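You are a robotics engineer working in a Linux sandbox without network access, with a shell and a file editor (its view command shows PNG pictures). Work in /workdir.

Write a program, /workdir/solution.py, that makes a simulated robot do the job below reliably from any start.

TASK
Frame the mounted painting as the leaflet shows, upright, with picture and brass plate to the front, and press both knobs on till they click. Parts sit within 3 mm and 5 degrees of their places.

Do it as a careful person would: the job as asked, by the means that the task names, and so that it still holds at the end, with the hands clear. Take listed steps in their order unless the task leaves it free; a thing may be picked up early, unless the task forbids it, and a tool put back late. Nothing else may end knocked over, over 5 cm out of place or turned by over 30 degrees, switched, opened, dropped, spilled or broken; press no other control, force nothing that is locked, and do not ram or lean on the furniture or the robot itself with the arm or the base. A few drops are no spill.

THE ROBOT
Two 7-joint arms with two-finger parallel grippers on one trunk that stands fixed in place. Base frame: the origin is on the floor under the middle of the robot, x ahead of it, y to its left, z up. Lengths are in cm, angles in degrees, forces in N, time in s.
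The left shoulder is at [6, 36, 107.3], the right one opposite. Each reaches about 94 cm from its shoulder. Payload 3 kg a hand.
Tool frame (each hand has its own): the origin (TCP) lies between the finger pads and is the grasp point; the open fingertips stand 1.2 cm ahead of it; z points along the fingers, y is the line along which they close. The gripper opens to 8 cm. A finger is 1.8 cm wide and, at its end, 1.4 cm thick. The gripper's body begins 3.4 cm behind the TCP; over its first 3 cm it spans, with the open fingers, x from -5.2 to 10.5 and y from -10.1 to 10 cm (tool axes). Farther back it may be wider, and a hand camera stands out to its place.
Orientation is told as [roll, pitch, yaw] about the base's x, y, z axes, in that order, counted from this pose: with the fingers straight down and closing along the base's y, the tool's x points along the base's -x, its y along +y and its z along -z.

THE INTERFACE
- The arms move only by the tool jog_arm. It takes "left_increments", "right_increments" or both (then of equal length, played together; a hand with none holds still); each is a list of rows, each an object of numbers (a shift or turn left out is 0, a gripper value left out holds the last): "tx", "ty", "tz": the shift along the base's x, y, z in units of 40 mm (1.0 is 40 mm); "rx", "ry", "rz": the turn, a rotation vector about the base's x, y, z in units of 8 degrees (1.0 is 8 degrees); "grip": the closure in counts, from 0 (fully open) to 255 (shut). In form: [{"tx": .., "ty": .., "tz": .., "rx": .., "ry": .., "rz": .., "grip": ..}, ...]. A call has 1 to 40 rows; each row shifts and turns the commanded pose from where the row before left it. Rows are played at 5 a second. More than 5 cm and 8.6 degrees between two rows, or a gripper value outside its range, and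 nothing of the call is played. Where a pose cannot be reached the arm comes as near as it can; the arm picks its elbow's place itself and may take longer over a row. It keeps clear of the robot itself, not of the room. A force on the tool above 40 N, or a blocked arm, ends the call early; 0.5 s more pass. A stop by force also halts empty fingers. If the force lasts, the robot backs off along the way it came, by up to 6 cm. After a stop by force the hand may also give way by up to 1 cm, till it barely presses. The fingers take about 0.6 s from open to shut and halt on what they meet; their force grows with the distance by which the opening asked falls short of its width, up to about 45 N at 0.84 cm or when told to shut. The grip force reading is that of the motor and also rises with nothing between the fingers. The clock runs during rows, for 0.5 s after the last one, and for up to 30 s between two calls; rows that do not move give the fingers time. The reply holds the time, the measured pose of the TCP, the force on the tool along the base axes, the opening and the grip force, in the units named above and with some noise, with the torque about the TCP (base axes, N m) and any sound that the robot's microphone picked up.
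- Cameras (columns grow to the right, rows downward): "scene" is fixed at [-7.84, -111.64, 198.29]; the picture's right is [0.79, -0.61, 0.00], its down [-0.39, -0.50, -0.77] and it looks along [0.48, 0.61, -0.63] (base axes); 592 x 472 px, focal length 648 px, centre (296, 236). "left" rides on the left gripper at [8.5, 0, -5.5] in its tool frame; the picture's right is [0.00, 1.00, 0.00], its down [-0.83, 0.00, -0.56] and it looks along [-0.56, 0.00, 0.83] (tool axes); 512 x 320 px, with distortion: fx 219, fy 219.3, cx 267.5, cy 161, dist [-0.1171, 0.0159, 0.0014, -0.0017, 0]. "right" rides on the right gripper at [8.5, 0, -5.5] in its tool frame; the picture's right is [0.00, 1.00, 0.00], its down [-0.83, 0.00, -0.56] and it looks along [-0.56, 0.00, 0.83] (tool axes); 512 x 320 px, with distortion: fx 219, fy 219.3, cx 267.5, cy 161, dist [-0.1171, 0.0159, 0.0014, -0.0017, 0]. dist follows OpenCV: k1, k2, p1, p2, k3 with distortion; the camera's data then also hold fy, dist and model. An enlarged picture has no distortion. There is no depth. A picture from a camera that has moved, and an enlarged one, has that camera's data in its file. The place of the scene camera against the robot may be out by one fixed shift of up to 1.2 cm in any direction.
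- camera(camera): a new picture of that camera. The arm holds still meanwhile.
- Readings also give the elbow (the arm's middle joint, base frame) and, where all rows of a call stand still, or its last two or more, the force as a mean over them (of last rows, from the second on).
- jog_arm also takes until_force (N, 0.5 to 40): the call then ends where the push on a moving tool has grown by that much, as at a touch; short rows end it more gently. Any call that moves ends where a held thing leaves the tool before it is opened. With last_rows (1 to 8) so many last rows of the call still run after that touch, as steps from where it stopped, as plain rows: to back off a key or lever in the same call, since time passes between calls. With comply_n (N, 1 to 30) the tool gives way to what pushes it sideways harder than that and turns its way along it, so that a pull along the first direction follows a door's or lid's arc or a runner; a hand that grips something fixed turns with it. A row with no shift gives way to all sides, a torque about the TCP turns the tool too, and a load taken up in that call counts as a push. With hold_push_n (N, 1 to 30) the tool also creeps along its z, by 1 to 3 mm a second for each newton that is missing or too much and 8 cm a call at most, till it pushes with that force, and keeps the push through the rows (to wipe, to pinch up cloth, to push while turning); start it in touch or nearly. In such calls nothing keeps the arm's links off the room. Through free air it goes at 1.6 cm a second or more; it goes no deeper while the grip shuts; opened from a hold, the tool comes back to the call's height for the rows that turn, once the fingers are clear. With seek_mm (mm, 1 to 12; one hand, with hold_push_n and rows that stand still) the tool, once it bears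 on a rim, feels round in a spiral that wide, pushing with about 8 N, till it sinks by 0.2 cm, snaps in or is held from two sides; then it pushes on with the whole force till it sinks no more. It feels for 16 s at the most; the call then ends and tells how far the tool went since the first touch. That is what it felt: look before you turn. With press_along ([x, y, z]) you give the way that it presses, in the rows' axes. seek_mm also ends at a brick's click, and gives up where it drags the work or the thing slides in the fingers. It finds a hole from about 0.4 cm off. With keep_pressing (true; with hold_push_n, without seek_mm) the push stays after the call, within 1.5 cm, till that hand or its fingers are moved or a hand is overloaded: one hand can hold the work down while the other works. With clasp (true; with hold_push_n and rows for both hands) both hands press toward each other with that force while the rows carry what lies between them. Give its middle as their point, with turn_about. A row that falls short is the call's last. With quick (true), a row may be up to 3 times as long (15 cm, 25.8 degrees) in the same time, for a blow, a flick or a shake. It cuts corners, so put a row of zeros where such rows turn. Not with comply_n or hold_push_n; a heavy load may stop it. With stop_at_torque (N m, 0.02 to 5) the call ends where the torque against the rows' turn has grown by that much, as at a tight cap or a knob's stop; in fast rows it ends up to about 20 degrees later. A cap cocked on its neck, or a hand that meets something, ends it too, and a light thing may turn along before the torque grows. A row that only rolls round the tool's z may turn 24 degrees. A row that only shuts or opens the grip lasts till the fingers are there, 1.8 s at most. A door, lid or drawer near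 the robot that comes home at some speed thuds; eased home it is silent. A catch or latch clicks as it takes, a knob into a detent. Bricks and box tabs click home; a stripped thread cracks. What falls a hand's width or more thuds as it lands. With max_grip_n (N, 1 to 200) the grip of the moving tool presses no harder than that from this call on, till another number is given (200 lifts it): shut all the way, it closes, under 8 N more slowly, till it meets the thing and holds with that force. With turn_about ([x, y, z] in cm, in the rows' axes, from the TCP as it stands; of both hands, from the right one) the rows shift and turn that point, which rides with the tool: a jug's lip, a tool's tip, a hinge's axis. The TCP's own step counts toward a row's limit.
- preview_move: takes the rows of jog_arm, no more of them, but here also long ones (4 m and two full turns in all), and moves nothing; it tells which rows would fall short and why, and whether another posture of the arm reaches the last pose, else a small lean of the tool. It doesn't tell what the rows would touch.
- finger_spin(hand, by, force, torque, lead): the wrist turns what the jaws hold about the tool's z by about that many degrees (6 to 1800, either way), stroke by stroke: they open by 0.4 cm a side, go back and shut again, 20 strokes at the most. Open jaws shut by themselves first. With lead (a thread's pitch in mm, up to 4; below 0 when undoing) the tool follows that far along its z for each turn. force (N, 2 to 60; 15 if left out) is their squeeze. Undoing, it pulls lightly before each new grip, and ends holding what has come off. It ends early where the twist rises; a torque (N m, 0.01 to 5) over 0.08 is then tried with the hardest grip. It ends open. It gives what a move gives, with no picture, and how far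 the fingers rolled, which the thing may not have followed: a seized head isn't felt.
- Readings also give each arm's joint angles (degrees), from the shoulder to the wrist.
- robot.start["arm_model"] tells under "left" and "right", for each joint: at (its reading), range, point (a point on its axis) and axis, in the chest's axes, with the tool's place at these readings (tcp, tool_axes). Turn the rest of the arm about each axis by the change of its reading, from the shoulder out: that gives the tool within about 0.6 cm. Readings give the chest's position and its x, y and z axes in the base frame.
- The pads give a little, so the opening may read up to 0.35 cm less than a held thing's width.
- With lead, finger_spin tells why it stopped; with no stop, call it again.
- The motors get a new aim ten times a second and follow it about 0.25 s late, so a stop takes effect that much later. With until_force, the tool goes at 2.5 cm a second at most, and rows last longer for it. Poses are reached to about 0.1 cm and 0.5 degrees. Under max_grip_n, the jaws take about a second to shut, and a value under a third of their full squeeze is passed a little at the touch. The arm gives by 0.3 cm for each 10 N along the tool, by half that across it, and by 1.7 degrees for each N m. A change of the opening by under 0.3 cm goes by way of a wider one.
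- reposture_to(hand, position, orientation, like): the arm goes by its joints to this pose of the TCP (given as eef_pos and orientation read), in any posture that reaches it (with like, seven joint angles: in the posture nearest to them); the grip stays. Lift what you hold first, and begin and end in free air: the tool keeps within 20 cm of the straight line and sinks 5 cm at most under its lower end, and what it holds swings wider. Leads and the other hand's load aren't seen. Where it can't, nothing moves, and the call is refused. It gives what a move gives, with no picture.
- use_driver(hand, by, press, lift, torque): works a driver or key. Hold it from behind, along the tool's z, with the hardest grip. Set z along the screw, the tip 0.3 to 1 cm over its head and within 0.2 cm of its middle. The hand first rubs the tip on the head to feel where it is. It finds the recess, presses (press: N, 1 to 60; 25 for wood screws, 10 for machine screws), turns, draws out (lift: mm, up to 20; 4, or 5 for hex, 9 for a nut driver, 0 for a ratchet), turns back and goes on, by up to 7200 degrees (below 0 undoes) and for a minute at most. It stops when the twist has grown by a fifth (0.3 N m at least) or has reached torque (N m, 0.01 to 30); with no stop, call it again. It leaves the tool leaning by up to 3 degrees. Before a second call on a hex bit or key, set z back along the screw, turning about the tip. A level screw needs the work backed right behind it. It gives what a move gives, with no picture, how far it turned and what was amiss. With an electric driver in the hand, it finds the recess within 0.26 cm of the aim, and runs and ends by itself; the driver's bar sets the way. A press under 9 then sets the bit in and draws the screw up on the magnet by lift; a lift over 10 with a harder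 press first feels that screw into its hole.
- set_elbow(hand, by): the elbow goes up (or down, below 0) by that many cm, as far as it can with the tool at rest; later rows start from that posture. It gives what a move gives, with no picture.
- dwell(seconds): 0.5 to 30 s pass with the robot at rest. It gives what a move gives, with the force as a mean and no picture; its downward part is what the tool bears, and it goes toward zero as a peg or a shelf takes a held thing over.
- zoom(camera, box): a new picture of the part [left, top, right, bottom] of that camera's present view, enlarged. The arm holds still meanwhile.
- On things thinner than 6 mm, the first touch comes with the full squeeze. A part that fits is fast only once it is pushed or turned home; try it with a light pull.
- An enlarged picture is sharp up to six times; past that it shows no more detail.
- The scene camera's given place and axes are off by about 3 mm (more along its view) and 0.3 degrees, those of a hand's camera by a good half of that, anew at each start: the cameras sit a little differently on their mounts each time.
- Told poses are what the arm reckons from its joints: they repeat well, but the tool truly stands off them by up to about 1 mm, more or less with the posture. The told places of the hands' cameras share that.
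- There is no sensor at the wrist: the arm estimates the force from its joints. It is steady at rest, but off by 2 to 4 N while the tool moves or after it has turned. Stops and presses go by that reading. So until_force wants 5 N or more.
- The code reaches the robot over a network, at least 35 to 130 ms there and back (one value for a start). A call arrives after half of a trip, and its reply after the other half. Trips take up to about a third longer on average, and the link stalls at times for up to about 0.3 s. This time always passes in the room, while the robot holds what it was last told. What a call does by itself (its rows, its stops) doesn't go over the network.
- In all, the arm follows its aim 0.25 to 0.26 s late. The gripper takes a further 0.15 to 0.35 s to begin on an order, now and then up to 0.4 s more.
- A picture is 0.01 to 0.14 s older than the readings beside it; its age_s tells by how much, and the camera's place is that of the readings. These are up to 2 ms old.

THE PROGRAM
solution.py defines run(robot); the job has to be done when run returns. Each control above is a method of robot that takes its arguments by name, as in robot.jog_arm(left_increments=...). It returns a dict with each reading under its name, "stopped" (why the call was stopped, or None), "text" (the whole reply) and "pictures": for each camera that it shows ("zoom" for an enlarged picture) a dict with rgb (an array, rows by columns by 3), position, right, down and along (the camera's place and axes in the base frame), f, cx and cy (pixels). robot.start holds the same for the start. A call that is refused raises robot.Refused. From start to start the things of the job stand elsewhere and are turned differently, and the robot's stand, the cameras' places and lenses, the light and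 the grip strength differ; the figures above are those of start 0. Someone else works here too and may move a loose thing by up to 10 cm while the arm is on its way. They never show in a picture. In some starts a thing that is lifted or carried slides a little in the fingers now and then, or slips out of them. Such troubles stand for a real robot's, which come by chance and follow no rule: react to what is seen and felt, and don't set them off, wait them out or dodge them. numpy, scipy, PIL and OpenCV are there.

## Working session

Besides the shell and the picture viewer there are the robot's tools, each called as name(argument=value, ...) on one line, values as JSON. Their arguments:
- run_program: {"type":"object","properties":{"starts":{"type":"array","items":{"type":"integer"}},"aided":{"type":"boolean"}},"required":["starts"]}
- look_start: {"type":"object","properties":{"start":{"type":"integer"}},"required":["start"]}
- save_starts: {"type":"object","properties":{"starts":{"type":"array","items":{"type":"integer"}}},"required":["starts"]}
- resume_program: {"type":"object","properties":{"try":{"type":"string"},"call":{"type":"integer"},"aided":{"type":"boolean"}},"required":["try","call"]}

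Start 0 reads:
time: 0.0
left_eef_pos: [58.49, 14.03, 107.66]
left_orientation: [0.0, 0.0, 0.0]
left_force: [0.0, 0.0, 0.0]
left_ft_torque: [0.0, 0.0, 0.0]
left_grip_width: 8.0
left_finger_force: 0.0
left_joint angles: [18.1, 3.5, 4.7, 113.4, -0.3, 63.2, 22.9]
left_elbow: [15.41, 32.19, 138.3]
right_eef_pos: [51.26, -30.94, 102.14]
right_orientation: [0.0, -0.1, 0.1]
right_force: [0.0, 0.0, 0.0]
right_ft_torque: [0.0, 0.0, 0.0]
right_grip_width: 8.0
right_finger_force: 0.1
right_joint angles: [1.5, -12.3, 4.8, 140.2, 1.2, 52.0, 5.3]
right_elbow: [7.31, -35.31, 139.91]
chest position: [-0.03, -0.0, 107.29]
chest axes: [[1.0, 0.0, 0.0], [0.0, 1.0, 0.0], [0.0, 0.0, 1.0]]
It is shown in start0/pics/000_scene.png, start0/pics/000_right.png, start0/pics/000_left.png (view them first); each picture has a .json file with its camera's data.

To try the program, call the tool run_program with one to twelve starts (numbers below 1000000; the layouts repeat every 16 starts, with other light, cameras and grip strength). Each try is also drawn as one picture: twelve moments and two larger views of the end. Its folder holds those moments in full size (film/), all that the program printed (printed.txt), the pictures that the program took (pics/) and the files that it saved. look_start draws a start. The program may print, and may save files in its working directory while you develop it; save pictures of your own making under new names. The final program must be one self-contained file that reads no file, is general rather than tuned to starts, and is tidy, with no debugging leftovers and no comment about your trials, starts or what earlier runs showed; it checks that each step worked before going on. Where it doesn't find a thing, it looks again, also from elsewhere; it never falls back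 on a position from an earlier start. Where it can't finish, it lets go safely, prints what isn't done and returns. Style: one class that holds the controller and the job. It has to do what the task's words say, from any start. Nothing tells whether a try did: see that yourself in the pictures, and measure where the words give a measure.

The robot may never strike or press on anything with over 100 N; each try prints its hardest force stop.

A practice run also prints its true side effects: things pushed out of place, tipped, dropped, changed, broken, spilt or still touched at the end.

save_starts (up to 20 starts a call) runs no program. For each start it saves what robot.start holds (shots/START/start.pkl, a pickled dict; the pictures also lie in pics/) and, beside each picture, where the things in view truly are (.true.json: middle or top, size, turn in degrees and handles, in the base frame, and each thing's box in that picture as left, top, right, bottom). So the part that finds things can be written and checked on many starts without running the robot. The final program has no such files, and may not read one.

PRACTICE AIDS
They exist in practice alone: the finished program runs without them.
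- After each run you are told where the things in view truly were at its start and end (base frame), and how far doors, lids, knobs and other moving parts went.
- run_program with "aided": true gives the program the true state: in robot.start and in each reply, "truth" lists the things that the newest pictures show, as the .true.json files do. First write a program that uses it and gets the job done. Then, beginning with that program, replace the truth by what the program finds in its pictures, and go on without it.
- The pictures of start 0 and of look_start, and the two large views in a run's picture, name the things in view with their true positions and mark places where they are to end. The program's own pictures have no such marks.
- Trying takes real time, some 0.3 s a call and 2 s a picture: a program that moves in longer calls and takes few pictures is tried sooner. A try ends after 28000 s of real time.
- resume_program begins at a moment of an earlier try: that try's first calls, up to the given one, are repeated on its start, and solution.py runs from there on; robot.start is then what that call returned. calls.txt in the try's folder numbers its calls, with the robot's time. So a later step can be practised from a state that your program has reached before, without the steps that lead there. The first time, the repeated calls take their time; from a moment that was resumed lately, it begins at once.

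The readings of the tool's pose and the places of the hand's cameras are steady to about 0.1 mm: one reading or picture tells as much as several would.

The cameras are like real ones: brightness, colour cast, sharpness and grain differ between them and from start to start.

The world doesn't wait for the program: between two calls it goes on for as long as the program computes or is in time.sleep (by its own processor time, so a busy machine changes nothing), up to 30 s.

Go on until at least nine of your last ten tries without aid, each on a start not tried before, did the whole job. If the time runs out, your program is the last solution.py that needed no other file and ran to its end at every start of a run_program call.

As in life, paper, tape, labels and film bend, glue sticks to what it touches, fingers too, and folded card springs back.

```bash
cd /workdir; ls -laR . | head -50; cat start0/pics/*.json; nproc; python3 -c "import cv2,scipy,numpy,sys;print(cv2.__version__,scipy.__version__,numpy.__version__,sys.version)"
```

```text
.:
total 16
drwxr-xr-x  4 agent agent 4096 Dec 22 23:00 .
drwxr-xr-x 22 root  root  4096 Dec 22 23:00 ..
drwxr-xr-x  2 agent agent 4096 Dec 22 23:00 pics
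drwxr-xr-x  3 agent agent 4096 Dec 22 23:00 start0

./pics:
total 8
drwxr-xr-x 2 agent agent 4096 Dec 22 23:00 .
drwxr-xr-x 4 agent agent 4096 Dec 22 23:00 ..

./start0:
total 12
drwxr-xr-x 3 agent agent 4096 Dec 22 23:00 .
drwxr-xr-x 4 agent agent 4096 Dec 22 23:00 ..
drwxr-xr-x 2 agent agent 4096 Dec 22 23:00 pics

./start0/pics:
total 964
drwxr-xr-x 2 agent agent   4096 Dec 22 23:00 .
drwxr-xr-x 3 agent agent   4096 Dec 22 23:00 ..
-rw-r--r-- 1 agent agent    274 Jan  1  1970 000_left.json
-rw-r--r-- 1 agent agent 238717 Jan  1  1970 000_left.png
-rw-r--r-- 1 agent agent    274 Jan  1  1970 000_right.json
-rw-r--r-- 1 agent agent 269297 Jan  1  1970 000_right.png
-rw-r--r-- 1 agent agent    198 Jan  1  1970 000_scene.json
-rw-r--r-- 1 agent agent 452073 Jan  1  1970 000_scene.png
{"position": [49.95, 13.95, 113.14], "right": [0.0009, 1.0, -0.0002], "down": [0.8279, -0.0006, 0.5609], "along": [0.5609, -0.0007, -0.8279], "f": 219.0, "cx": 267.5, "cy": 161.0, "fy": 219.3, "dist": [-0.1171, 0.0159, 0.0014, -0.0017, 0], "model": "radial", "age_s": 0.043}{"position": [42.71, -31.03, 107.61], "right": [-0.0014, 1.0, -0.0005], "down": [0.8266, 0.0014, 0.5628], "along": [0.5628, 0.0003, -0.8266], "f": 219.0, "cx": 267.5, "cy": 161.0, "fy": 219.3, "dist": [-0.1171, 0.0159, 0.0014, -0.0017, 0], "model": "radial", "age_s": 0.029}{"position": [-7.84, -111.64, 198.29], "right": [0.7887, -0.6148, 0.0], "down": [-0.3894, -0.4996, -0.7738], "along": [0.4757, 0.6103, -0.6334], "f": 648.4, "cx": 296.0, "cy": 236.0, "age_s": 0.046}2
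4.12.0 1.16.1 2.3.5 3.13.15 (main, Aug  5 2026, 12:25:43) [GCC 15.3.0]
```

View /workdir/start0/pics/000_scene.png

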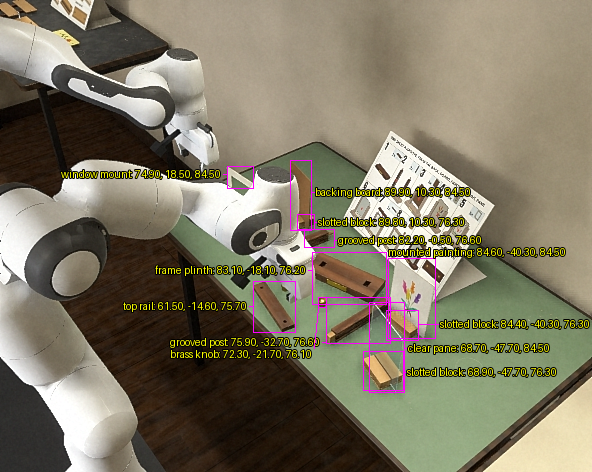

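View /workdir/start0/pics/000_right.png

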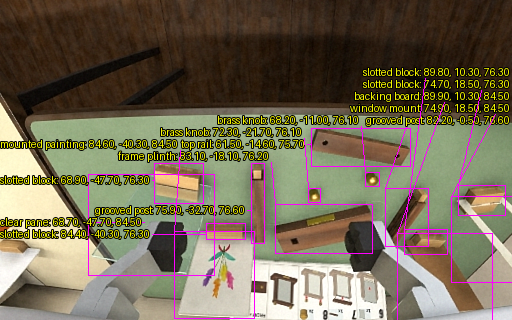

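View /workdir/start0/pics/000_left.png

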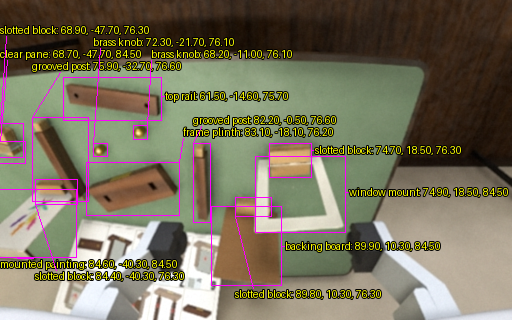

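save_starts(starts=[0,1,2,3,4,5,6,7,8,9,10,11,12,13,14,15])

```text
shots/0: start.pkl, pics/000_scene.true.json, pics/000_right.true.json, pics/000_left.true.json
shots/1: start.pkl, pics/000_scene.true.json, pics/000_right.true.json, pics/000_left.true.json
shots/2: start.pkl, pics/000_scene.true.json, pics/000_right.true.json, pics/000_left.true.json
shots/3: start.pkl, pics/000_scene.true.json, pics/000_right.true.json, pics/000_left.true.json
shots/4: start.pkl, pics/000_scene.true.json, pics/000_right.true.json, pics/000_left.true.json
shots/5: start.pkl, pics/000_scene.true.json, pics/000_right.true.json, pics/000_left.true.json
shots/6: start.pkl, pics/000_scene.true.json, pics/000_right.true.json, pics/000_left.true.json
shots/7: start.pkl, pics/000_scene.true.json, pics/000_right.true.json, pics/000_left.true.json
shots/8: start.pkl, pics/000_scene.true.json, pics/000_right.true.json, pics/000_left.true.json
shots/9: start.pkl, pics/000_scene.true.json, pics/000_right.true.json, pics/000_left.true.json
shots/10: start.pkl, pics/000_scene.true.json, pics/000_right.true.json, pics/000_left.true.json
shots/11: start.pkl, pics/000_scene.true.json, pics/000_right.true.json, pics/000_left.true.json
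shots/12: start.pkl, pics/000_scene.true.json, pics/000_right.true.json, pics/000_left.true.json
shots/13: start.pkl, pics/000_scene.true.json, pics/000_right.true.json, pics/000_left.true.json
shots/14: start.pkl, pics/000_scene.true.json, pics/000_right.true.json, pics/000_left.true.json
shots/15: start.pkl, pics/000_scene.true.json, pics/000_right.true.json, pics/000_left.true.json
```

look_start(start=1)

```text
time: 0.0
left_eef_pos: [52.21, 19.76, 105.86]
left_orientation: [0.0, 0.1, 0.1]
left_force: [0.0, 0.0, 0.0]
left_ft_torque: [0.0, 0.0, 0.0]
left_grip_width: 8.0
left_finger_force: 0.1
left_joint angles: [14.2, -9.0, 5.0, 130.7, 1.0, 58.3, 18.7]
left_elbow: [8.89, 34.51, 139.78]
right_eef_pos: [51.55, -34.93, 104.13]
right_orientation: [0.0, 0.0, 0.0]
right_force: [0.0, 0.0, 0.0]
right_ft_torque: [0.0, 0.0, 0.0]
right_grip_width: 8.0
right_finger_force: 0.0
right_joint angles: [0.4, -13.7, 0.9, 138.5, 0.3, 55.3, 1.1]
right_elbow: [6.49, -35.9, 140.01]
chest position: [-0.01, 0.01, 107.3]
chest axes: [[1.0, 0.0, 0.0], [0.0, 1.0, 0.0], [0.0, 0.0, 1.0]]
pictures: runs/002_start1/pics/000_scene.png, runs/002_start1/pics/000_right.png, runs/002_start1/pics/000_left.png
```

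```bash
cd /workdir; ls shots/0 shots/0/pics; python3 -c "
import json
for c in ['scene']:
    d=json.load(open(f'shots/0/pics/000_{c}.true.json'))
    print(json.dumps(d,indent=None)[:6000])
import pickle
s=pickle.load(open('shots/0/start.pkl','rb'))
for k,v in s.items():
    if k!='pictures': print(k,':',v)
print({k:{a:(b if a!='rgb' else b.shape) for a,b in v.items()} for k,v in s['pictures'].items()})
"
```

```text
shots/0:
pics
start.pkl

shots/0/pics:
000_left.json
000_left.png
000_left.true.json
000_right.json
000_right.png
000_right.true.json
000_scene.json
000_scene.png
000_scene.true.json
{"time_s": 0.0, "things": [{"name": "frame plinth", "centre": [83.1, -18.1, 76.2], "size": [21.0, 8.0, 2.4], "yaw": -72.0, "tilt": 0, "foot_top_z": [75.0, 77.4], "box": [312, 252, 386, 304]}, {"name": "grooved post", "centre": [82.2, -0.5, 76.6], "size": [2.2, 3.2, 22.0], "yaw": -97.0, "tilt": 90, "foot_top_z": [75.0, 78.2], "box": [304, 229, 334, 247]}, {"name": "grooved post", "centre": [75.9, -32.7, 76.6], "size": [2.2, 3.2, 22.0], "yaw": -90.0, "tilt": 90, "foot_top_z": [75.0, 78.2], "box": [326, 297, 390, 343]}, {"name": "clear pane", "centre": [68.7, -47.7, 84.5], "size": [12.7, 0.2, 17.8], "yaw": -103.0, "tilt": 1, "foot_top_z": [75.6, 93.4], "box": [369, 302, 404, 392]}, {"name": "window mount", "centre": [74.9, 18.5, 84.5], "size": [12.7, 0.2, 17.8], "yaw": -85.0, "tilt": 1, "foot_top_z": [75.6, 93.4], "box": [227, 166, 253, 188]}, {"name": "mounted painting", "centre": [84.6, -40.3, 84.5], "size": [12.7, 0.2, 17.8], "yaw": -90.0, "tilt": 1, "foot_top_z": [75.6, 93.4], "box": [388, 258, 435, 338]}, {"name": "backing board", "centre": [89.9, 10.3, 84.5], "size": [12.7, 0.3, 17.8], "yaw": -100.0, "tilt": 1, "foot_top_z": [75.6, 93.4], "box": [290, 160, 311, 230]}, {"name":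 "top rail", "centre": [61.5, -14.6, 75.7], "size": [17.6, 3.6, 1.4], "yaw": -101.0, "tilt": 0, "foot_top_z": [75.0, 76.4], "box": [253, 281, 295, 332]}, {"name": "brass knob", "centre": [68.2, -11.0, 76.1], "size": [2.2, 2.2, 2.2], "yaw": -82.0, "tilt": 0, "foot_top_z": [75.0, 77.2]}, {"name": "brass knob", "centre": [72.3, -21.7, 76.1], "size": [2.2, 2.2, 2.2], "yaw": -74.0, "tilt": 0, "foot_top_z": [75.0, 77.2], "box": [318, 297, 326, 307]}, {"name": "slotted block", "centre": [68.9, -47.7, 76.3], "size": [8.0, 6.0, 2.6], "yaw": -103.0, "tilt": 0, "foot_top_z": [75.0, 77.6], "box": [363, 351, 403, 390]}, {"name": "slotted block", "centre": [74.7, 18.5, 76.3], "size": [8.0, 6.0, 2.6], "yaw": -85.0, "tilt": 0, "foot_top_z": [75.0, 77.6]}, {"name": "slotted block", "centre": [84.4, -40.3, 76.3], "size": [8.0, 6.0, 2.6], "yaw": -90.0, "tilt": 0, "foot_top_z": [75.0, 77.6], "box": [386, 310, 418, 340]}, {"name": "slotted block", "centre": [89.8, 10.3, 76.3], "size": [8.0, 6.0, 2.6], "yaw": -100.0, "tilt": 0, "foot_top_z": [75.0, 77.6], "box": [297, 214, 314, 229]}]}
stopped : None
text : time: 0.0
left_eef_pos: [58.49, 14.03, 107.66]
left_orientation: [0.0, 0.0, 0.0]
left_force: [0.0, 0.0, 0.0]
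left_ft_torque: [0.0, 0.0, 0.0]
left_grip_width: 8.0
left_finger_force: 0.0
left_joint angles: [18.1, 3.5, 4.7, 113.4, -0.3, 63.2, 22.9]
left_elbow: [15.41, 32.19, 138.3]
right_eef_pos: [51.26, -30.94, 102.14]
right_orientation: [0.0, -0.1, 0.1]
right_force: [0.0, 0.0, 0.0]
right_ft_torque: [0.0, 0.0, 0.0]
right_grip_width: 8.0
right_finger_force: 0.1
right_joint angles: [1.5, -12.3, 4.8, 140.2, 1.2, 52.0, 5.3]
right_elbow: [7.31, -35.31, 139.91]
chest position: [-0.03, -0.0, 107.29]
chest axes: [[1.0, 0.0, 0.0], [0.0, 1.0, 0.0], [0.0, 0.0, 1.0]]
time : 0.0
left_eef_pos : [58.49, 14.03, 107.66]
left_orientation : [0.0, 0.0, 0.0]
left_force : [0.0, 0.0, 0.0]
left_ft_torque : [0.0, 0.0, 0.0]
left_grip_width : 8.0
left_finger_force : 0.0
left_joint angles : [18.1, 3.5, 4.7, 113.4, -0.3, 63.2, 22.9]
left_elbow : [15.41, 32.19, 138.3]
right_eef_pos : [51.26, -30.94, 102.14]
right_orientation : [0.0, -0.1, 0.1]
right_force : [0.0, 0.0, 0.0]
right_ft_torque : [0.0, 0.0, 0.0]
right_grip_width : 8.0
right_finger_force : 0.1
right_joint angles : [1.5, -12.3, 4.8, 140.2, 1.2, 52.0, 5.3]
right_elbow : [7.31, -35.31, 139.91]
chest position : [-0.03, -0.0, 107.29]
chest axes : [[1.0, 0.0, 0.0], [0.0, 1.0, 0.0], [0.0, 0.0, 1.0]]
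arm_model : {'left': {'at': [18.09, 3.46, 4.72, 113.42, -0.29, 63.17, 22.91], 'range': [[-164.0, 164.0], [-99.0, 99.0], [-164.0, 164.0], [6.0, 174.0], [-164.0, 164.0], [-33.0, 179.0], [-209.0, 119.0]], 'point': [[6.0, 36.0, 0.0], [6.0, 36.0, 0.0], [7.81, 35.41, 31.54], [15.4, 32.21, 31.05], [50.4, 17.45, 21.05], [50.4, 17.45, 21.05], [58.49, 14.02, 10.35]], 'axis': [[0.0, 0.0, -1.0], [0.3106, 0.9506, 0.0], [-0.0573, 0.0187, -0.9982], [0.3875, 0.9218, -0.005], [-0.8215, 0.3478, 0.4519], [0.3896, 0.921, -0.0005], [0.0008, 0.0002, 1.0]], 'slides': [False, False, False, False, False, False, False], 'tcp': [58.49, 14.02, 0.35], 'tool_axes': [[-1.0, 0.0004, 0.0008], [0.0004, 1.0, -0.0002], [-0.0008, -0.0002, -1.0]]}, 'right': {'at': [1.52, -12.31, 4.77, 140.19, 1.24, 52.02, 5.31], 'range': [[-164.0, 164.0], [-99.0, 99.0], [-164.0, 164.0], [6.0, 174.0], [-164.0, 164.0], [-33.0, 179.0], [-209.0, 119.0]], 'point': [[6.0, -36.0, 0.0], [6.0, -36.0, 0.0], [-0.73, -36.18, 30.87], [7.28, -35.28, 32.63], [42.47, -31.77, 15.53], [42.47, -31.77, 15.53], [51.24, -30.95, 4.84]], 'axis': [[0.0, 0.0, 1.0], [-0.0265, 0.9996, 0.0], [-0.2131, -0.0057, 0.977], [-0.1077, 0.994, -0.0177], [0.7854, 0.0741, -0.6145], [-0.0944, 0.9955, -0.0006], [0.0012, -0.0005, -1.0]], 'slides': [False, False, False, False, False, False, False], 'tcp': [51.25, -30.95, -5.16], 'tool_axes': [[-1.0, -0.0019, -0.0012], [-0.0019, 1.0, -0.0005], [0.0012, -0.0005, -1.0]]}}
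{'scene': {'position': array([  -7.84, -111.64,  198.29]), 'right': array([ 0.7887, -0.6148,  0.    ]), 'down': array([-0.3894, -0.4996, -0.7738]), 'along': array([ 0.4757,  0.6103, -0.6334]), 'f': 648.4, 'cx': 296.0, 'cy': 236.0, 'age_s': 0.046, 'rgb': (472, 592, 3)}, 'right': {'position': array([ 42.71, -31.03, 107.61]), 'right': array([-1.4e-03,  1.0e+00, -5.0e-04]), 'down': array([0.8266, 0.0014, 0.5628]), 'along': array([ 5.628e-01,  3.000e-04, -8.266e-01]), 'f': 219.0, 'cx': 267.5, 'cy': 161.0, 'fy': 219.3, 'dist': array([-0.1171,  0.0159,  0.0014, -0.0017,  0.    ]), 'model': 'radial', 'age_s': 0.029, 'rgb': (320, 512, 3)}, 'left': {'position': array([ 49.95,  13.95, 113.14]), 'right': array([ 9.e-04,  1.e+00, -2.e-04]), 'down': array([ 8.279e-01, -6.000e-04,  5.609e-01]), 'along': array([ 5.609e-01, -7.000e-04, -8.279e-01]), 'f': 219.0, 'cx': 267.5, 'cy': 161.0, 'fy': 219.3, 'dist': array([-0.1171,  0.0159,  0.0014, -0.0017,  0.    ]), 'model': 'radial', 'age_s': 0.043, 'rgb': (320, 512, 3)}}
```

View /workdir/runs/002_start1/pics/000_scene.png

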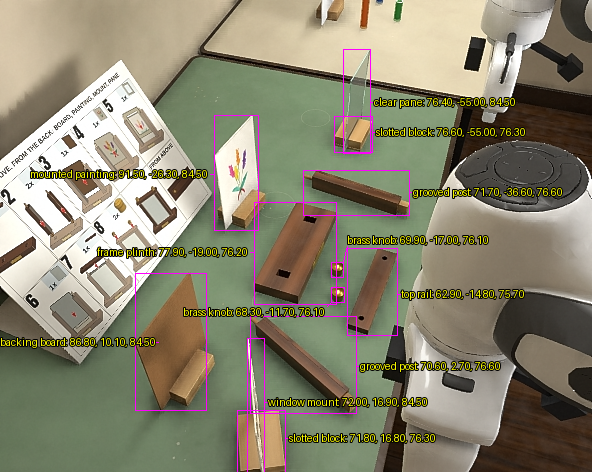

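```bash
cd /workdir; cat > solution.py <<'E'
import numpy as np
def run(robot):
    r=robot.zoom(camera='scene',box=[0,50,220,370])
    print(r['text']); print({k:v for k,v in r['pictures']['zoom'].items() if k!='rgb'}, r['pictures']['zoom']['rgb'].shape)
    robot.zoom(camera='scene',box=[0,60,150,210])
    robot.zoom(camera='scene',box=[80,100,220,240])
    robot.zoom(camera='scene',box=[0,200,150,370])
    robot.zoom(camera='scene',box=[240,160,420,340])
    robot.zoom(camera='scene',box=[240,300,380,420])
    r=robot.zoom(camera='right',box=[150,100,400,260])
    print(r['text']); print({k:v for k,v in r['pictures']['zoom'].items() if k!='rgb'}, r['pictures']['zoom']['rgb'].shape)
    print([x for x in dir(robot) if not x.startswith('_')])
E
python3 - <<'E'
import json,glob
for s in range(16):
    th={}
    for c in ['scene','left','right']:
        for t in json.load(open(f'shots/{s}/pics/000_{c}.true.json'))['things']:
            th[(t['name'],tuple(t['centre']))]=t
    print('---',s, json.load(open(f'shots/{s}/pics/000_scene.json'))['position'])
    for k in sorted(th):
        t=th[k]
        if t['name']!='slotted block': print('  ',t['name'],t['centre'],t['size'],t['yaw'],t['tilt'],[k for k in t if k not in('name','centre','size','yaw','tilt','foot_top_z','box')])
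E
```

```text
--- 0 [-7.84, -111.64, 198.29]
   backing board [89.9, 10.3, 84.5] [12.7, 0.3, 17.8] -100.0 1 []
   brass knob [68.2, -11.0, 76.1] [2.2, 2.2, 2.2] -82.0 0 []
   brass knob [72.3, -21.7, 76.1] [2.2, 2.2, 2.2] -74.0 0 []
   clear pane [68.7, -47.7, 84.5] [12.7, 0.2, 17.8] -103.0 1 []
   frame plinth [83.1, -18.1, 76.2] [21.0, 8.0, 2.4] -72.0 0 []
   grooved post [75.9, -32.7, 76.6] [2.2, 3.2, 22.0] -90.0 90 []
   grooved post [82.2, -0.5, 76.6] [2.2, 3.2, 22.0] -97.0 90 []
   mounted painting [84.6, -40.3, 84.5] [12.7, 0.2, 17.8] -90.0 1 []
   top rail [61.5, -14.6, 75.7] [17.6, 3.6, 1.4] -101.0 0 []
   window mount [74.9, 18.5, 84.5] [12.7, 0.2, 17.8] -85.0 1 []
--- 1 [56.86, 47.57, 156.1]
   backing board [86.8, 10.1, 84.5] [12.7, 0.3, 17.8] -97.0 1 []
   brass knob [68.3, -11.7, 76.1] [2.2, 2.2, 2.2] -103.0 0 []
   brass knob [69.9, -17.0, 76.1] [2.2, 2.2, 2.2] -98.0 0 []
   clear pane [76.4, -55.0, 84.5] [12.7, 0.2, 17.8] -93.0 1 []
   frame plinth [77.9, -19.0, 76.2] [21.0, 8.0, 2.4] -92.0 0 []
   grooved post [70.6, 2.7, 76.6] [2.2, 3.2, 22.0] -117.0 90 []
   grooved post [71.7, -36.6, 76.6] [2.2, 3.2, 22.0] -98.0 90 []
   mounted painting [91.5, -26.3, 84.5] [12.7, 0.2, 17.8] -99.0 1 []
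   top rail [62.9, -14.8, 75.7] [17.6, 3.6, 1.4] -94.0 0 []
   window mount [72.0, 16.9, 84.5] [12.7, 0.2, 17.8] -65.0 1 []
--- 2 [38.81, -69.84, 158.68]
   backing board [87.5, 6.7, 84.5] [12.7, 0.3, 17.8] -96.0 1 []
   brass knob [67.7, -12.8, 76.1] [2.2, 2.2, 2.2] -61.0 0 []
   brass knob [70.6, -6.9, 76.1] [2.2, 2.2, 2.2] -87.0 0 []
   clear pane [67.9, -46.3, 84.5] [12.7, 0.2, 17.8] -112.0 1 []
   frame plinth [80.0, -16.7, 76.2] [21.0, 8.0, 2.4] -103.0 0 []
   grooved post [76.3, -1.7, 76.6] [2.2, 3.2, 22.0] -88.0 90 []
   grooved post [77.9, -33.1, 76.6] [2.2, 3.2, 22.0] -97.0 90 []
   mounted painting [84.1, -45.2, 84.5] [12.7, 0.2, 17.8] -67.0 1 []
   top rail [60.4, -17.6, 75.7] [17.6, 3.6, 1.4] -104.0 0 []
   window mount [67.1, 13.9, 84.5] [12.7, 0.2, 17.8] -93.0 1 []
--- 3 [53.45, -93.4, 163.42]
   backing board [88.5, 6.1, 84.5] [12.7, 0.3, 17.8] -76.0 1 []
   brass knob [70.5, -14.0, 76.1] [2.2, 2.2, 2.2] -78.0 0 []
   brass knob [72.0, -24.3, 76.1] [2.2, 2.2, 2.2] -93.0 0 []
   clear pane [65.6, -41.2, 84.5] [12.7, 0.2, 17.8] -128.0 1 []
   frame plinth [81.8, -17.7, 76.2] [21.0, 8.0, 2.4] -105.0 0 []
   grooved post [70.9, 2.6, 76.6] [2.2, 3.2, 22.0] -87.0 90 []
   grooved post [76.2, -32.9, 76.6] [2.2, 3.2, 22.0] -91.0 90 []
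   mounted painting [84.7, -45.2, 84.5] [12.7, 0.2, 17.8] -120.0 1 []
   top rail [63.8, -17.1, 75.7] [17.6, 3.6, 1.4] -94.0 0 []
   window mount [75.7, 13.2, 84.5] [12.7, 0.2, 17.8] -84.0 1 []
--- 4 [60.07, -75.46, 153.13]
   backing board [89.0, 6.3, 84.5] [12.7, 0.3, 17.8] -97.0 1 []
   brass knob [67.5, -11.5, 76.1] [2.2, 2.2, 2.2] -115.0 0 []
   brass knob [69.3, -22.5, 76.1] [2.2, 2.2, 2.2] -87.0 0 []
   clear pane [77.7, -42.9, 84.5] [12.7, 0.2, 17.8] -87.0 1 []
   frame plinth [79.8, -15.3, 76.2] [21.0, 8.0, 2.4] -103.0 0 []
   grooved post [74.3, -1.4, 76.6] [2.2, 3.2, 22.0] -91.0 90 []
   grooved post [76.4, -30.7, 76.6] [2.2, 3.2, 22.0] -95.0 90 []
   mounted painting [86.3, -42.4, 84.5] [12.7, 0.2, 17.8] -86.0 1 []
   top rail [60.4, -24.8, 75.7] [17.6, 3.6, 1.4] -95.0 0 []
   window mount [71.5, 9.4, 84.5] [12.7, 0.2, 17.8] -130.0 1 []
--- 5 [56.68, 36.99, 171.85]
   backing board [86.5, 7.3, 84.5] [12.7, 0.3, 17.8] -88.0 1 []
   brass knob [67.1, -13.0, 76.1] [2.2, 2.2, 2.2] -73.0 0 []
   brass knob [67.5, -21.1, 76.1] [2.2, 2.2, 2.2] -71.0 0 []
   clear pane [82.1, -56.3, 84.5] [12.7, 0.2, 17.8] -61.0 1 []
   frame plinth [80.0, -16.2, 76.2] [21.0, 8.0, 2.4] -81.0 0 []
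   grooved post [69.5, -34.0, 76.6] [2.2, 3.2, 22.0] -110.0 90 []
   grooved post [75.9, -0.7, 76.6] [2.2, 3.2, 22.0] -90.0 90 []
   mounted painting [87.6, -42.7, 84.5] [12.7, 0.2, 17.8] -108.0 1 []
   top rail [60.2, -13.2, 75.7] [17.6, 3.6, 1.4] -98.0 0 []
   window mount [76.6, 24.7, 84.5] [12.7, 0.2, 17.8] -116.0 1 []
--- 6 [53.75, 54.66, 137.68]
   backing board [84.7, 6.9, 84.5] [12.7, 0.3, 17.8] -104.0 1 []
   brass knob [70.7, -18.7, 76.1] [2.2, 2.2, 2.2] -87.0 0 []
   brass knob [71.2, -7.5, 76.1] [2.2, 2.2, 2.2] -76.0 0 []
   clear pane [78.0, -54.2, 84.5] [12.7, 0.2, 17.8] -77.0 1 []
   frame plinth [80.7, -16.3, 76.2] [21.0, 8.0, 2.4] -78.0 0 []
   grooved post [73.9, -36.0, 76.6] [2.2, 3.2, 22.0] -91.0 90 []
   grooved post [75.9, -0.7, 76.6] [2.2, 3.2, 22.0] -90.0 90 []
   mounted painting [95.5, -34.2, 84.5] [12.7, 0.2, 17.8] -121.0 1 []
   top rail [62.0, -13.3, 75.7] [17.6, 3.6, 1.4] -70.0 0 []
   window mount [65.7, 9.5, 84.5] [12.7, 0.2, 17.8] -118.0 1 []
--- 7 [52.6, -90.9, 136.33]
   backing board [85.1, 7.3, 84.5] [12.7, 0.3, 17.8] -77.0 1 []
   brass knob [70.8, -21.2, 76.1] [2.2, 2.2, 2.2] -82.0 0 []
   brass knob [71.2, -11.0, 76.1] [2.2, 2.2, 2.2] -69.0 0 []
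   clear pane [66.0, -50.2, 84.5] [12.7, 0.2, 17.8] -93.0 1 []
   frame plinth [82.9, -15.2, 76.2] [21.0, 8.0, 2.4] -115.0 0 []
   grooved post [70.6, -33.5, 76.6] [2.2, 3.2, 22.0] -79.0 90 []
   grooved post [75.9, -0.7, 76.6] [2.2, 3.2, 22.0] -90.0 90 []
   mounted painting [93.0, -38.6, 84.5] [12.7, 0.2, 17.8] -68.0 1 []
   top rail [60.6, -18.6, 75.7] [17.6, 3.6, 1.4] -82.0 0 []
   window mount [72.4, 15.2, 84.5] [12.7, 0.2, 17.8] -124.0 1 []
--- 8 [28.21, -110.06, 153.57]
   backing board [84.8, 8.9, 84.5] [12.7, 0.3, 17.8] -66.0 1 []
   brass knob [67.9, -8.2, 76.1] [2.2, 2.2, 2.2] -119.0 0 []
   brass knob [68.1, -15.3, 76.1] [2.2, 2.2, 2.2] -82.0 0 []
   clear pane [65.1, -42.4, 84.5] [12.7, 0.2, 17.8] -126.0 1 []
   frame plinth [79.6, -14.7, 76.2] [21.0, 8.0, 2.4] -106.0 0 []
   grooved post [70.0, -30.9, 76.6] [2.2, 3.2, 22.0] -87.0 90 []
   grooved post [77.2, -0.6, 76.6] [2.2, 3.2, 22.0] -89.0 90 []
   mounted painting [82.5, -43.1, 84.5] [12.7, 0.2, 17.8] -92.0 1 []
   top rail [60.1, -17.3, 75.7] [17.6, 3.6, 1.4] -92.0 0 []
   window mount [66.5, 22.0, 84.5] [12.7, 0.2, 17.8] -88.0 1 []
--- 9 [50.96, -79.92, 148.43]
   backing board [87.5, 7.1, 84.5] [12.7, 0.3, 17.8] -95.0 1 []
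   brass knob [65.5, -11.2, 76.1] [2.2, 2.2, 2.2] -83.0 0 []
   brass knob [65.8, -23.3, 76.1] [2.2, 2.2, 2.2] -106.0 0 []
   clear pane [70.4, -48.6, 84.5] [12.7, 0.2, 17.8] -53.0 1 []
   frame plinth [77.6, -15.4, 76.2] [21.0, 8.0, 2.4] -85.0 0 []
   grooved post [67.5, 1.0, 76.6] [2.2, 3.2, 22.0] -97.0 90 []
   grooved post [75.2, -29.8, 76.6] [2.2, 3.2, 22.0] -91.0 90 []
   mounted painting [83.3, -44.0, 84.5] [12.7, 0.2, 17.8] -122.0 1 []
   top rail [59.9, -22.8, 75.7] [17.6, 3.6, 1.4] -88.0 0 []
   window mount [69.0, 19.4, 84.5] [12.7, 0.2, 17.8] -75.0 1 []
--- 10 [32.35, -79.48, 168.88]
   backing board [91.1, 5.6, 84.5] [12.7, 0.3, 17.8] -119.0 1 []
   brass knob [68.1, -24.8, 76.1] [2.2, 2.2, 2.2] -78.0 0 []
   brass knob [69.9, -8.6, 76.1] [2.2, 2.2, 2.2] -89.0 0 []
   clear pane [80.0, -55.6, 84.5] [12.7, 0.2, 17.8] -81.0 1 []
   frame plinth [79.0, -18.9, 76.2] [21.0, 8.0, 2.4] -83.0 0 []
   grooved post [72.3, -1.0, 76.6] [2.2, 3.2, 22.0] -108.0 90 []
   grooved post [76.8, -32.8, 76.6] [2.2, 3.2, 22.0] -89.0 90 []
   mounted painting [86.2, -41.9, 84.5] [12.7, 0.2, 17.8] -109.0 1 []
   top rail [59.8, -15.9, 75.7] [17.6, 3.6, 1.4] -95.0 0 []
   window mount [67.6, 11.1, 84.5] [12.7, 0.2, 17.8] -64.0 1 []
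--- 11 [64.64, -80.05, 151.77]
   backing board [87.6, 6.6, 84.5] [12.7, 0.3, 17.8] -74.0 1 []
   brass knob [68.7, -17.1, 76.1] [2.2, 2.2, 2.2] -101.0 0 []
   brass knob [69.7, -8.6, 76.1] [2.2, 2.2, 2.2] -77.0 0 []
   clear pane [68.8, -49.5, 84.5] [12.7, 0.2, 17.8] -111.0 1 []
   frame plinth [78.0, -14.3, 76.2] [21.0, 8.0, 2.4] -94.0 0 []
   grooved post [69.2, -33.6, 76.6] [2.2, 3.2, 22.0] -89.0 90 []
   grooved post [75.9, -0.7, 76.6] [2.2, 3.2, 22.0] -90.0 90 []
   mounted painting [88.2, -43.5, 84.5] [12.7, 0.2, 17.8] -80.0 1 []
   top rail [62.8, -15.3, 75.7] [17.6, 3.6, 1.4] -98.0 0 []
   window mount [74.1, 17.2, 84.5] [12.7, 0.2, 17.8] -104.0 1 []
--- 12 [53.19, 56.82, 142.39]
   backing board [90.2, 9.2, 84.5] [12.7, 0.3, 17.8] -73.0 1 []
   brass knob [66.8, -9.2, 76.1] [2.2, 2.2, 2.2] -91.0 0 []
   brass knob [70.8, -11.4, 76.1] [2.2, 2.2, 2.2] -83.0 0 []
   clear pane [68.1, -43.0, 84.5] [12.7, 0.2, 17.8] -116.0 1 []
   frame plinth [79.6, -15.2, 76.2] [21.0, 8.0, 2.4] -99.0 0 []
   grooved post [68.3, 1.8, 76.6] [2.2, 3.2, 22.0] -75.0 90 []
   grooved post [69.4, -29.8, 76.6] [2.2, 3.2, 22.0] -91.0 90 []
   mounted painting [85.7, -42.2, 84.5] [12.7, 0.2, 17.8] -72.0 1 []
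   top rail [60.6, -12.9, 75.7] [17.6, 3.6, 1.4] -90.0 0 []
   window mount [78.0, 17.4, 84.5] [12.7, 0.2, 17.8] -81.0 1 []
--- 13 [44.89, 41.42, 158.49]
   backing board [83.7, 10.2, 84.5] [12.7, 0.3, 17.8] -88.0 1 []
   brass knob [70.9, -24.9, 76.1] [2.2, 2.2, 2.2] -121.0 0 []
   brass knob [72.3, -10.8, 76.1] [2.2, 2.2, 2.2] -98.0 0 []
   clear pane [76.5, -42.7, 84.5] [12.7, 0.2, 17.8] -69.0 1 []
   frame plinth [82.6, -18.5, 76.2] [21.0, 8.0, 2.4] -87.0 0 []
   grooved post [67.8, 0.1, 76.6] [2.2, 3.2, 22.0] -88.0 90 []
   grooved post [75.9, -32.7, 76.6] [2.2, 3.2, 22.0] -90.0 90 []
   mounted painting [87.4, -41.6, 84.5] [12.7, 0.2, 17.8] -112.0 1 []
   top rail [61.7, -17.3, 75.7] [17.6, 3.6, 1.4] -104.0 0 []
   window mount [71.0, 17.9, 84.5] [12.7, 0.2, 17.8] -128.0 1 []
--- 14 [46.23, 40.46, 148.41]
   backing board [83.4, 6.7, 84.5] [12.7, 0.3, 17.8] -66.0 1 []
   brass knob [66.3, -10.8, 76.1] [2.2, 2.2, 2.2] -87.0 0 []
   brass knob [69.8, -23.6, 76.1] [2.2, 2.2, 2.2] -58.0 0 []
   clear pane [70.2, -43.4, 84.5] [12.7, 0.2, 17.8] -60.0 1 []
   frame plinth [83.1, -14.8, 76.2] [21.0, 8.0, 2.4] -107.0 0 []
   grooved post [71.5, -32.1, 76.6] [2.2, 3.2, 22.0] -104.0 90 []
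   grooved post [74.9, -0.7, 76.6] [2.2, 3.2, 22.0] -90.0 90 []
   mounted painting [94.5, -41.1, 84.5] [12.7, 0.2, 17.8] -85.0 1 []
   top rail [60.6, -17.0, 75.7] [17.6, 3.6, 1.4] -84.0 0 []
   window mount [70.4, 11.2, 84.5] [12.7, 0.2, 17.8] -68.0 1 []
--- 15 [57.24, 35.87, 161.71]
   backing board [92.3, 8.6, 84.5] [12.7, 0.3, 17.8] -80.0 1 []
   brass knob [68.3, -17.9, 76.1] [2.2, 2.2, 2.2] -85.0 0 []
   brass knob [69.1, -9.5, 76.1] [2.2, 2.2, 2.2] -71.0 0 []
   clear pane [72.9, -51.6, 84.5] [12.7, 0.2, 17.8] -101.0 1 []
   frame plinth [77.2, -16.1, 76.2] [21.0, 8.0, 2.4] -86.0 0 []
   grooved post [68.7, -31.6, 76.6] [2.2, 3.2, 22.0] -89.0 90 []
   grooved post [74.2, 3.5, 76.6] [2.2, 3.2, 22.0] -87.0 90 []
   mounted painting [83.5, -44.6, 84.5] [12.7, 0.2, 17.8] -115.0 1 []
   top rail [61.0, -16.4, 75.7] [17.6, 3.6, 1.4] -97.0 0 []
   window mount [73.7, 16.2, 84.5] [12.7, 0.2, 17.8] -55.0 1 []
```

run_program(starts=[1], aided=true)

```text
start 1: the program ran to its end; ended at 1 s after 7 calls; force stops 0; side effects: none; picture: runs/003_start1/film.png
truly, at the start (base frame, cm): frame plinth middle [77.9, -19.0, 76.2], turned -92.0 degrees; grooved post middle [70.6, 2.7, 76.6], turned -117.0 degrees; grooved post middle [71.7, -36.6, 76.6], turned -98.0 degrees; clear pane middle [76.4, -55.0, 84.5], turned -93.0 degrees; window mount middle [72.0, 16.9, 84.5], turned -65.0 degrees; mounted painting middle [91.5, -26.3, 84.5], turned -99.0 degrees; backing board middle [86.8, 10.1, 84.5], turned -97.0 degrees; top rail middle [62.9, -14.8, 75.7], turned -94.0 degrees; brass knob middle [68.3, -11.7, 76.1], turned -103.0 degrees; brass knob middle [69.9, -17.0, 76.1], turned -98.0 degrees; slotted block middle [71.8, 16.8,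 76.3], turned -65.0 degrees; slotted block middle [76.6, -55.0, 76.3], turned -93.0 degrees
truly, at the end (base frame, cm): frame plinth middle [77.9, -19.0, 76.2], turned -92.0 degrees; grooved post middle [70.6, 2.7, 76.6], turned -117.0 degrees; grooved post middle [71.7, -36.6, 76.6], turned -98.0 degrees; clear pane middle [76.4, -55.0, 84.5], turned -93.0 degrees; window mount middle [72.0, 16.9, 84.5], turned -65.0 degrees; mounted painting middle [91.5, -26.3, 84.5], turned -99.0 degrees; backing board middle [86.8, 10.1, 84.5], turned -97.0 degrees; top rail middle [62.9, -14.8, 75.7], turned -94.0 degrees; brass knob middle [68.3, -11.7, 76.1], turned -103.0 degrees; brass knob middle [69.9, -17.0, 76.1], turned -98.0 degrees; slotted block middle [71.8, 16.8, 76.3], turned -65.0 degrees; slotted block middle [76.6, -55.0, 76.3], turned -93.0 degrees
1.47 times; it has an f, cx and cy of its own
{'position': array([ 56.86,  47.57, 156.1 ]), 'right': array([-0.951 , -0.3091,  0.    ]), 'down': array([-0.2287,  0.7037, -0.6727]), 'along': array([ 0.2079, -0.6398, -0.7399]), 'f': 869.6, 'cx': 436.6, 'cy': 274.4, 'age_s': 0.046} (472, 592, 3)
1.87 times; it has an f, cx and cy of its own
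{'position': array([ 43.1 , -35.  , 109.65]), 'right': array([-7.e-04,  1.e+00, -2.e-04]), 'down': array([8.271e-01, 7.000e-04, 5.620e-01]), 'along': array([ 5.620e-01,  1.000e-04, -8.272e-01]), 'f': 409.7, 'cx': 238.5, 'cy': 121.1, 'age_s': 0.039} (320, 512, 3)
['Refused', 'start']
```

```bash
cd /workdir; ls -R runs/003_start1; cat runs/003_start1/calls.txt; cat > mont.py <<'E'
import sys,cv2,numpy as np
# usage: mont.py out cols scale files...
out,cols,sc=sys.argv[1],int(sys.argv[2]),float(sys.argv[3])
ims=[cv2.imread(f) for f in sys.argv[4:]]
ims=[cv2.resize(i,None,fx=sc,fy=sc,interpolation=cv2.INTER_CUBIC if sc>1 else cv2.INTER_AREA) for i in ims]
h=max(i.shape[0] for i in ims);w=max(i.shape[1] for i in ims)
rows=(len(ims)+cols-1)//cols
M=np.zeros((rows*h,cols*w,3),np.uint8)
for k,i in enumerate(ims):
    r,c=divmod(k,cols);M[r*h:r*h+i.shape[0],c*w:c*w+i.shape[1]]=i
    cv2.putText(M,'/'.join(sys.argv[4+k].split('/')[-3:]).replace('pics/','')[-30:],(c*w+3,r*h+12),0,0.4,(0,255,255),1)
cv2.imwrite(out,M)
E
python3 mont.py /tmp/m.png 2 1.3 runs/003_start1/pics/00[1-4]*zoom*.png;python3 mont.py /tmp/m2.png 2 1.3 runs/003_start1/pics/00[5-7]*zoom*.png
```

```text
runs/003_start1:
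calls.txt
film
film.png
pics
printed.txt
solution.py

runs/003_start1/film:
00_0s.png
01_0s.png
02_0s.png
03_0s.png
04_0s.png
05_0s.png
06_1s.png
07_1s.png
08_1s.png
09_1s.png
10_1s.png
11_1s.png

runs/003_start1/pics:
000_left.json
000_left.png
000_right.json
000_right.png
000_scene.json
000_scene.png
001_zoom.json
001_zoom.png
002_zoom.json
002_zoom.png
003_zoom.json
003_zoom.png
004_zoom.json
004_zoom.png
005_zoom.json
005_zoom.png
006_zoom.json
006_zoom.png
007_zoom.json
007_zoom.png
1 0.1 s zoom
2 0.2 s zoom
3 0.4 s zoom
4 0.5 s zoom
5 0.7 s zoom
6 0.8 s zoom
7 1.0 s zoom
```

View /tmp/m.png

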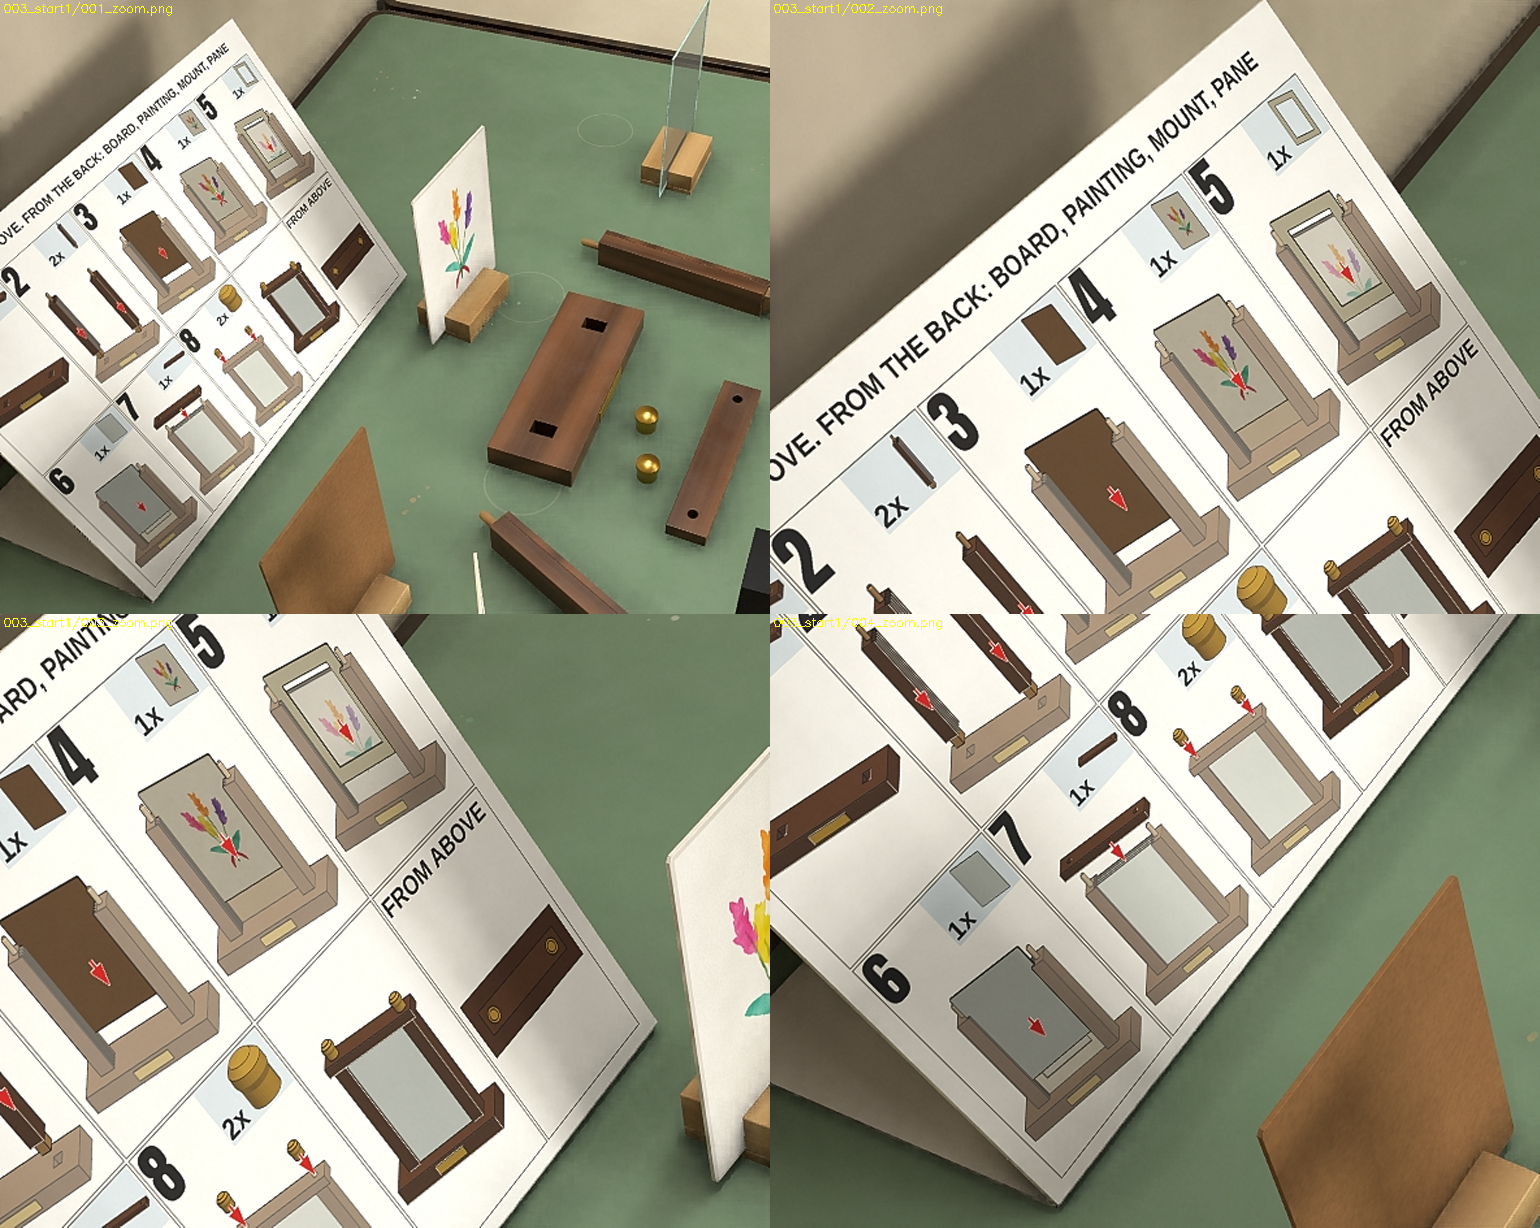

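View /tmp/m2.png

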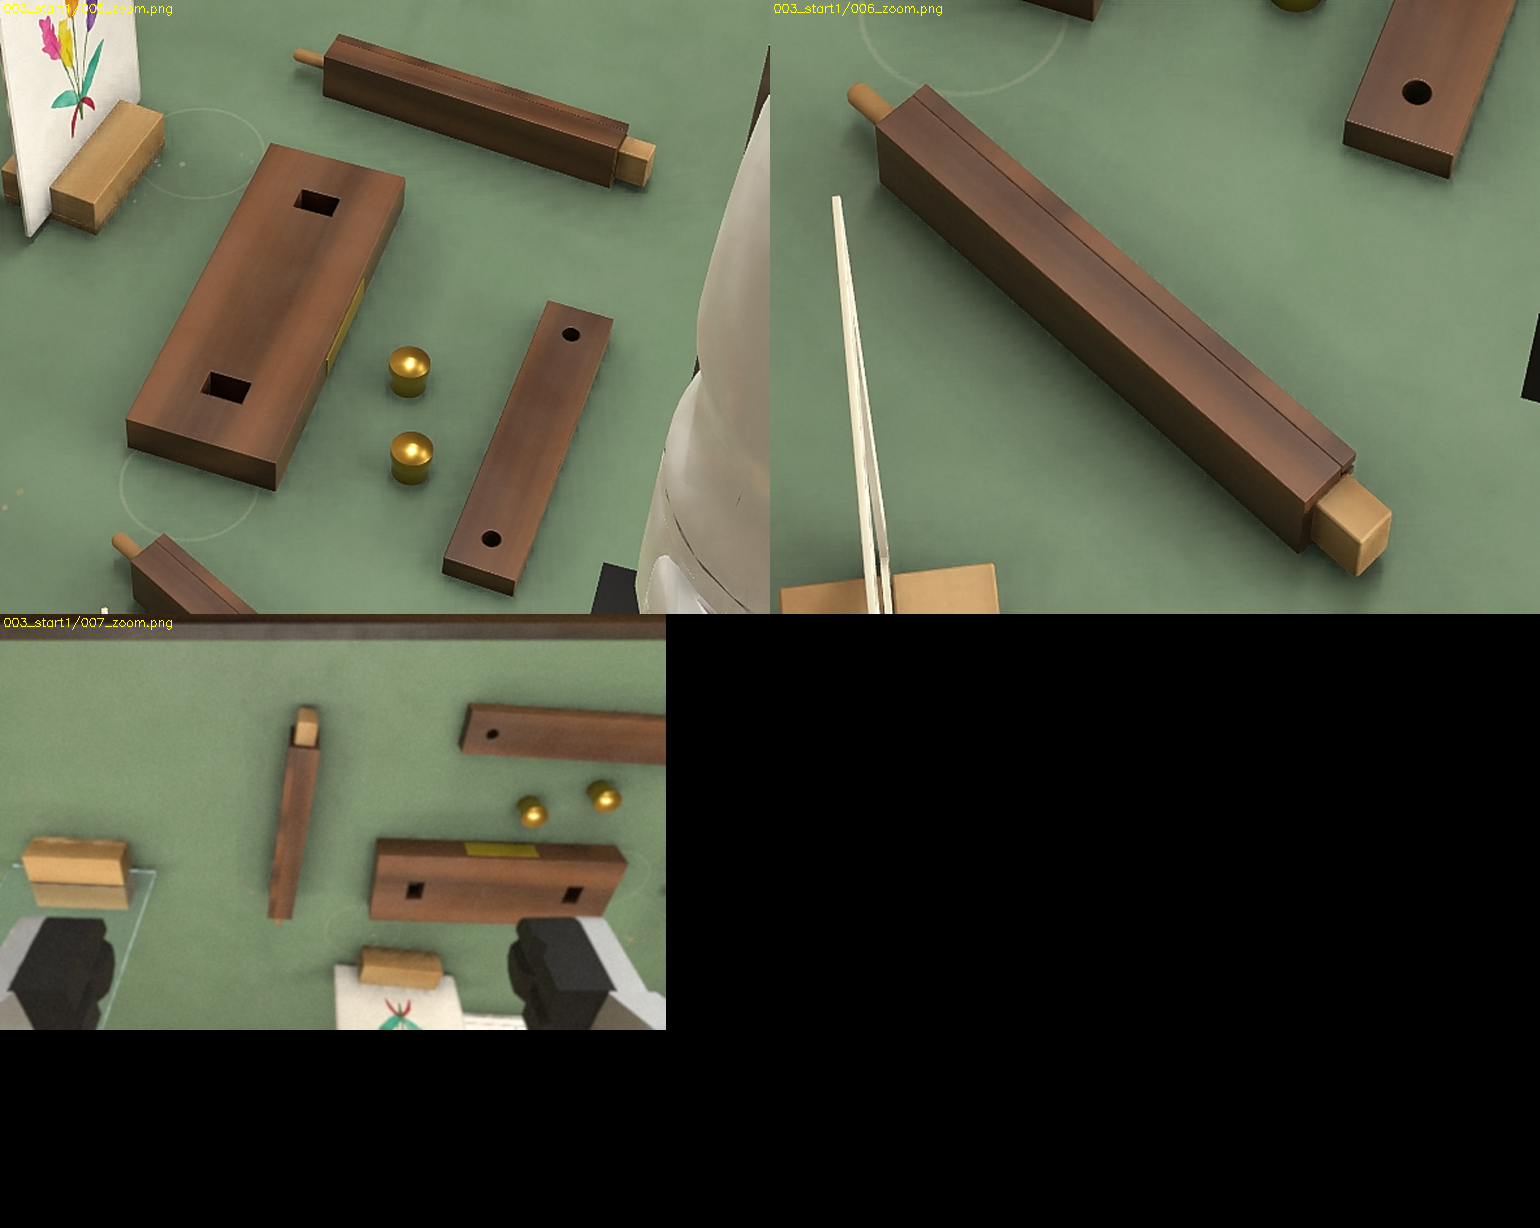

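```bash
cd /workdir; python3 mont.py /tmp/m.png 4 0.8 $(for s in $(seq 0 15); do echo shots/$s/pics/000_scene.png; done)
```

```text
(no output)
```

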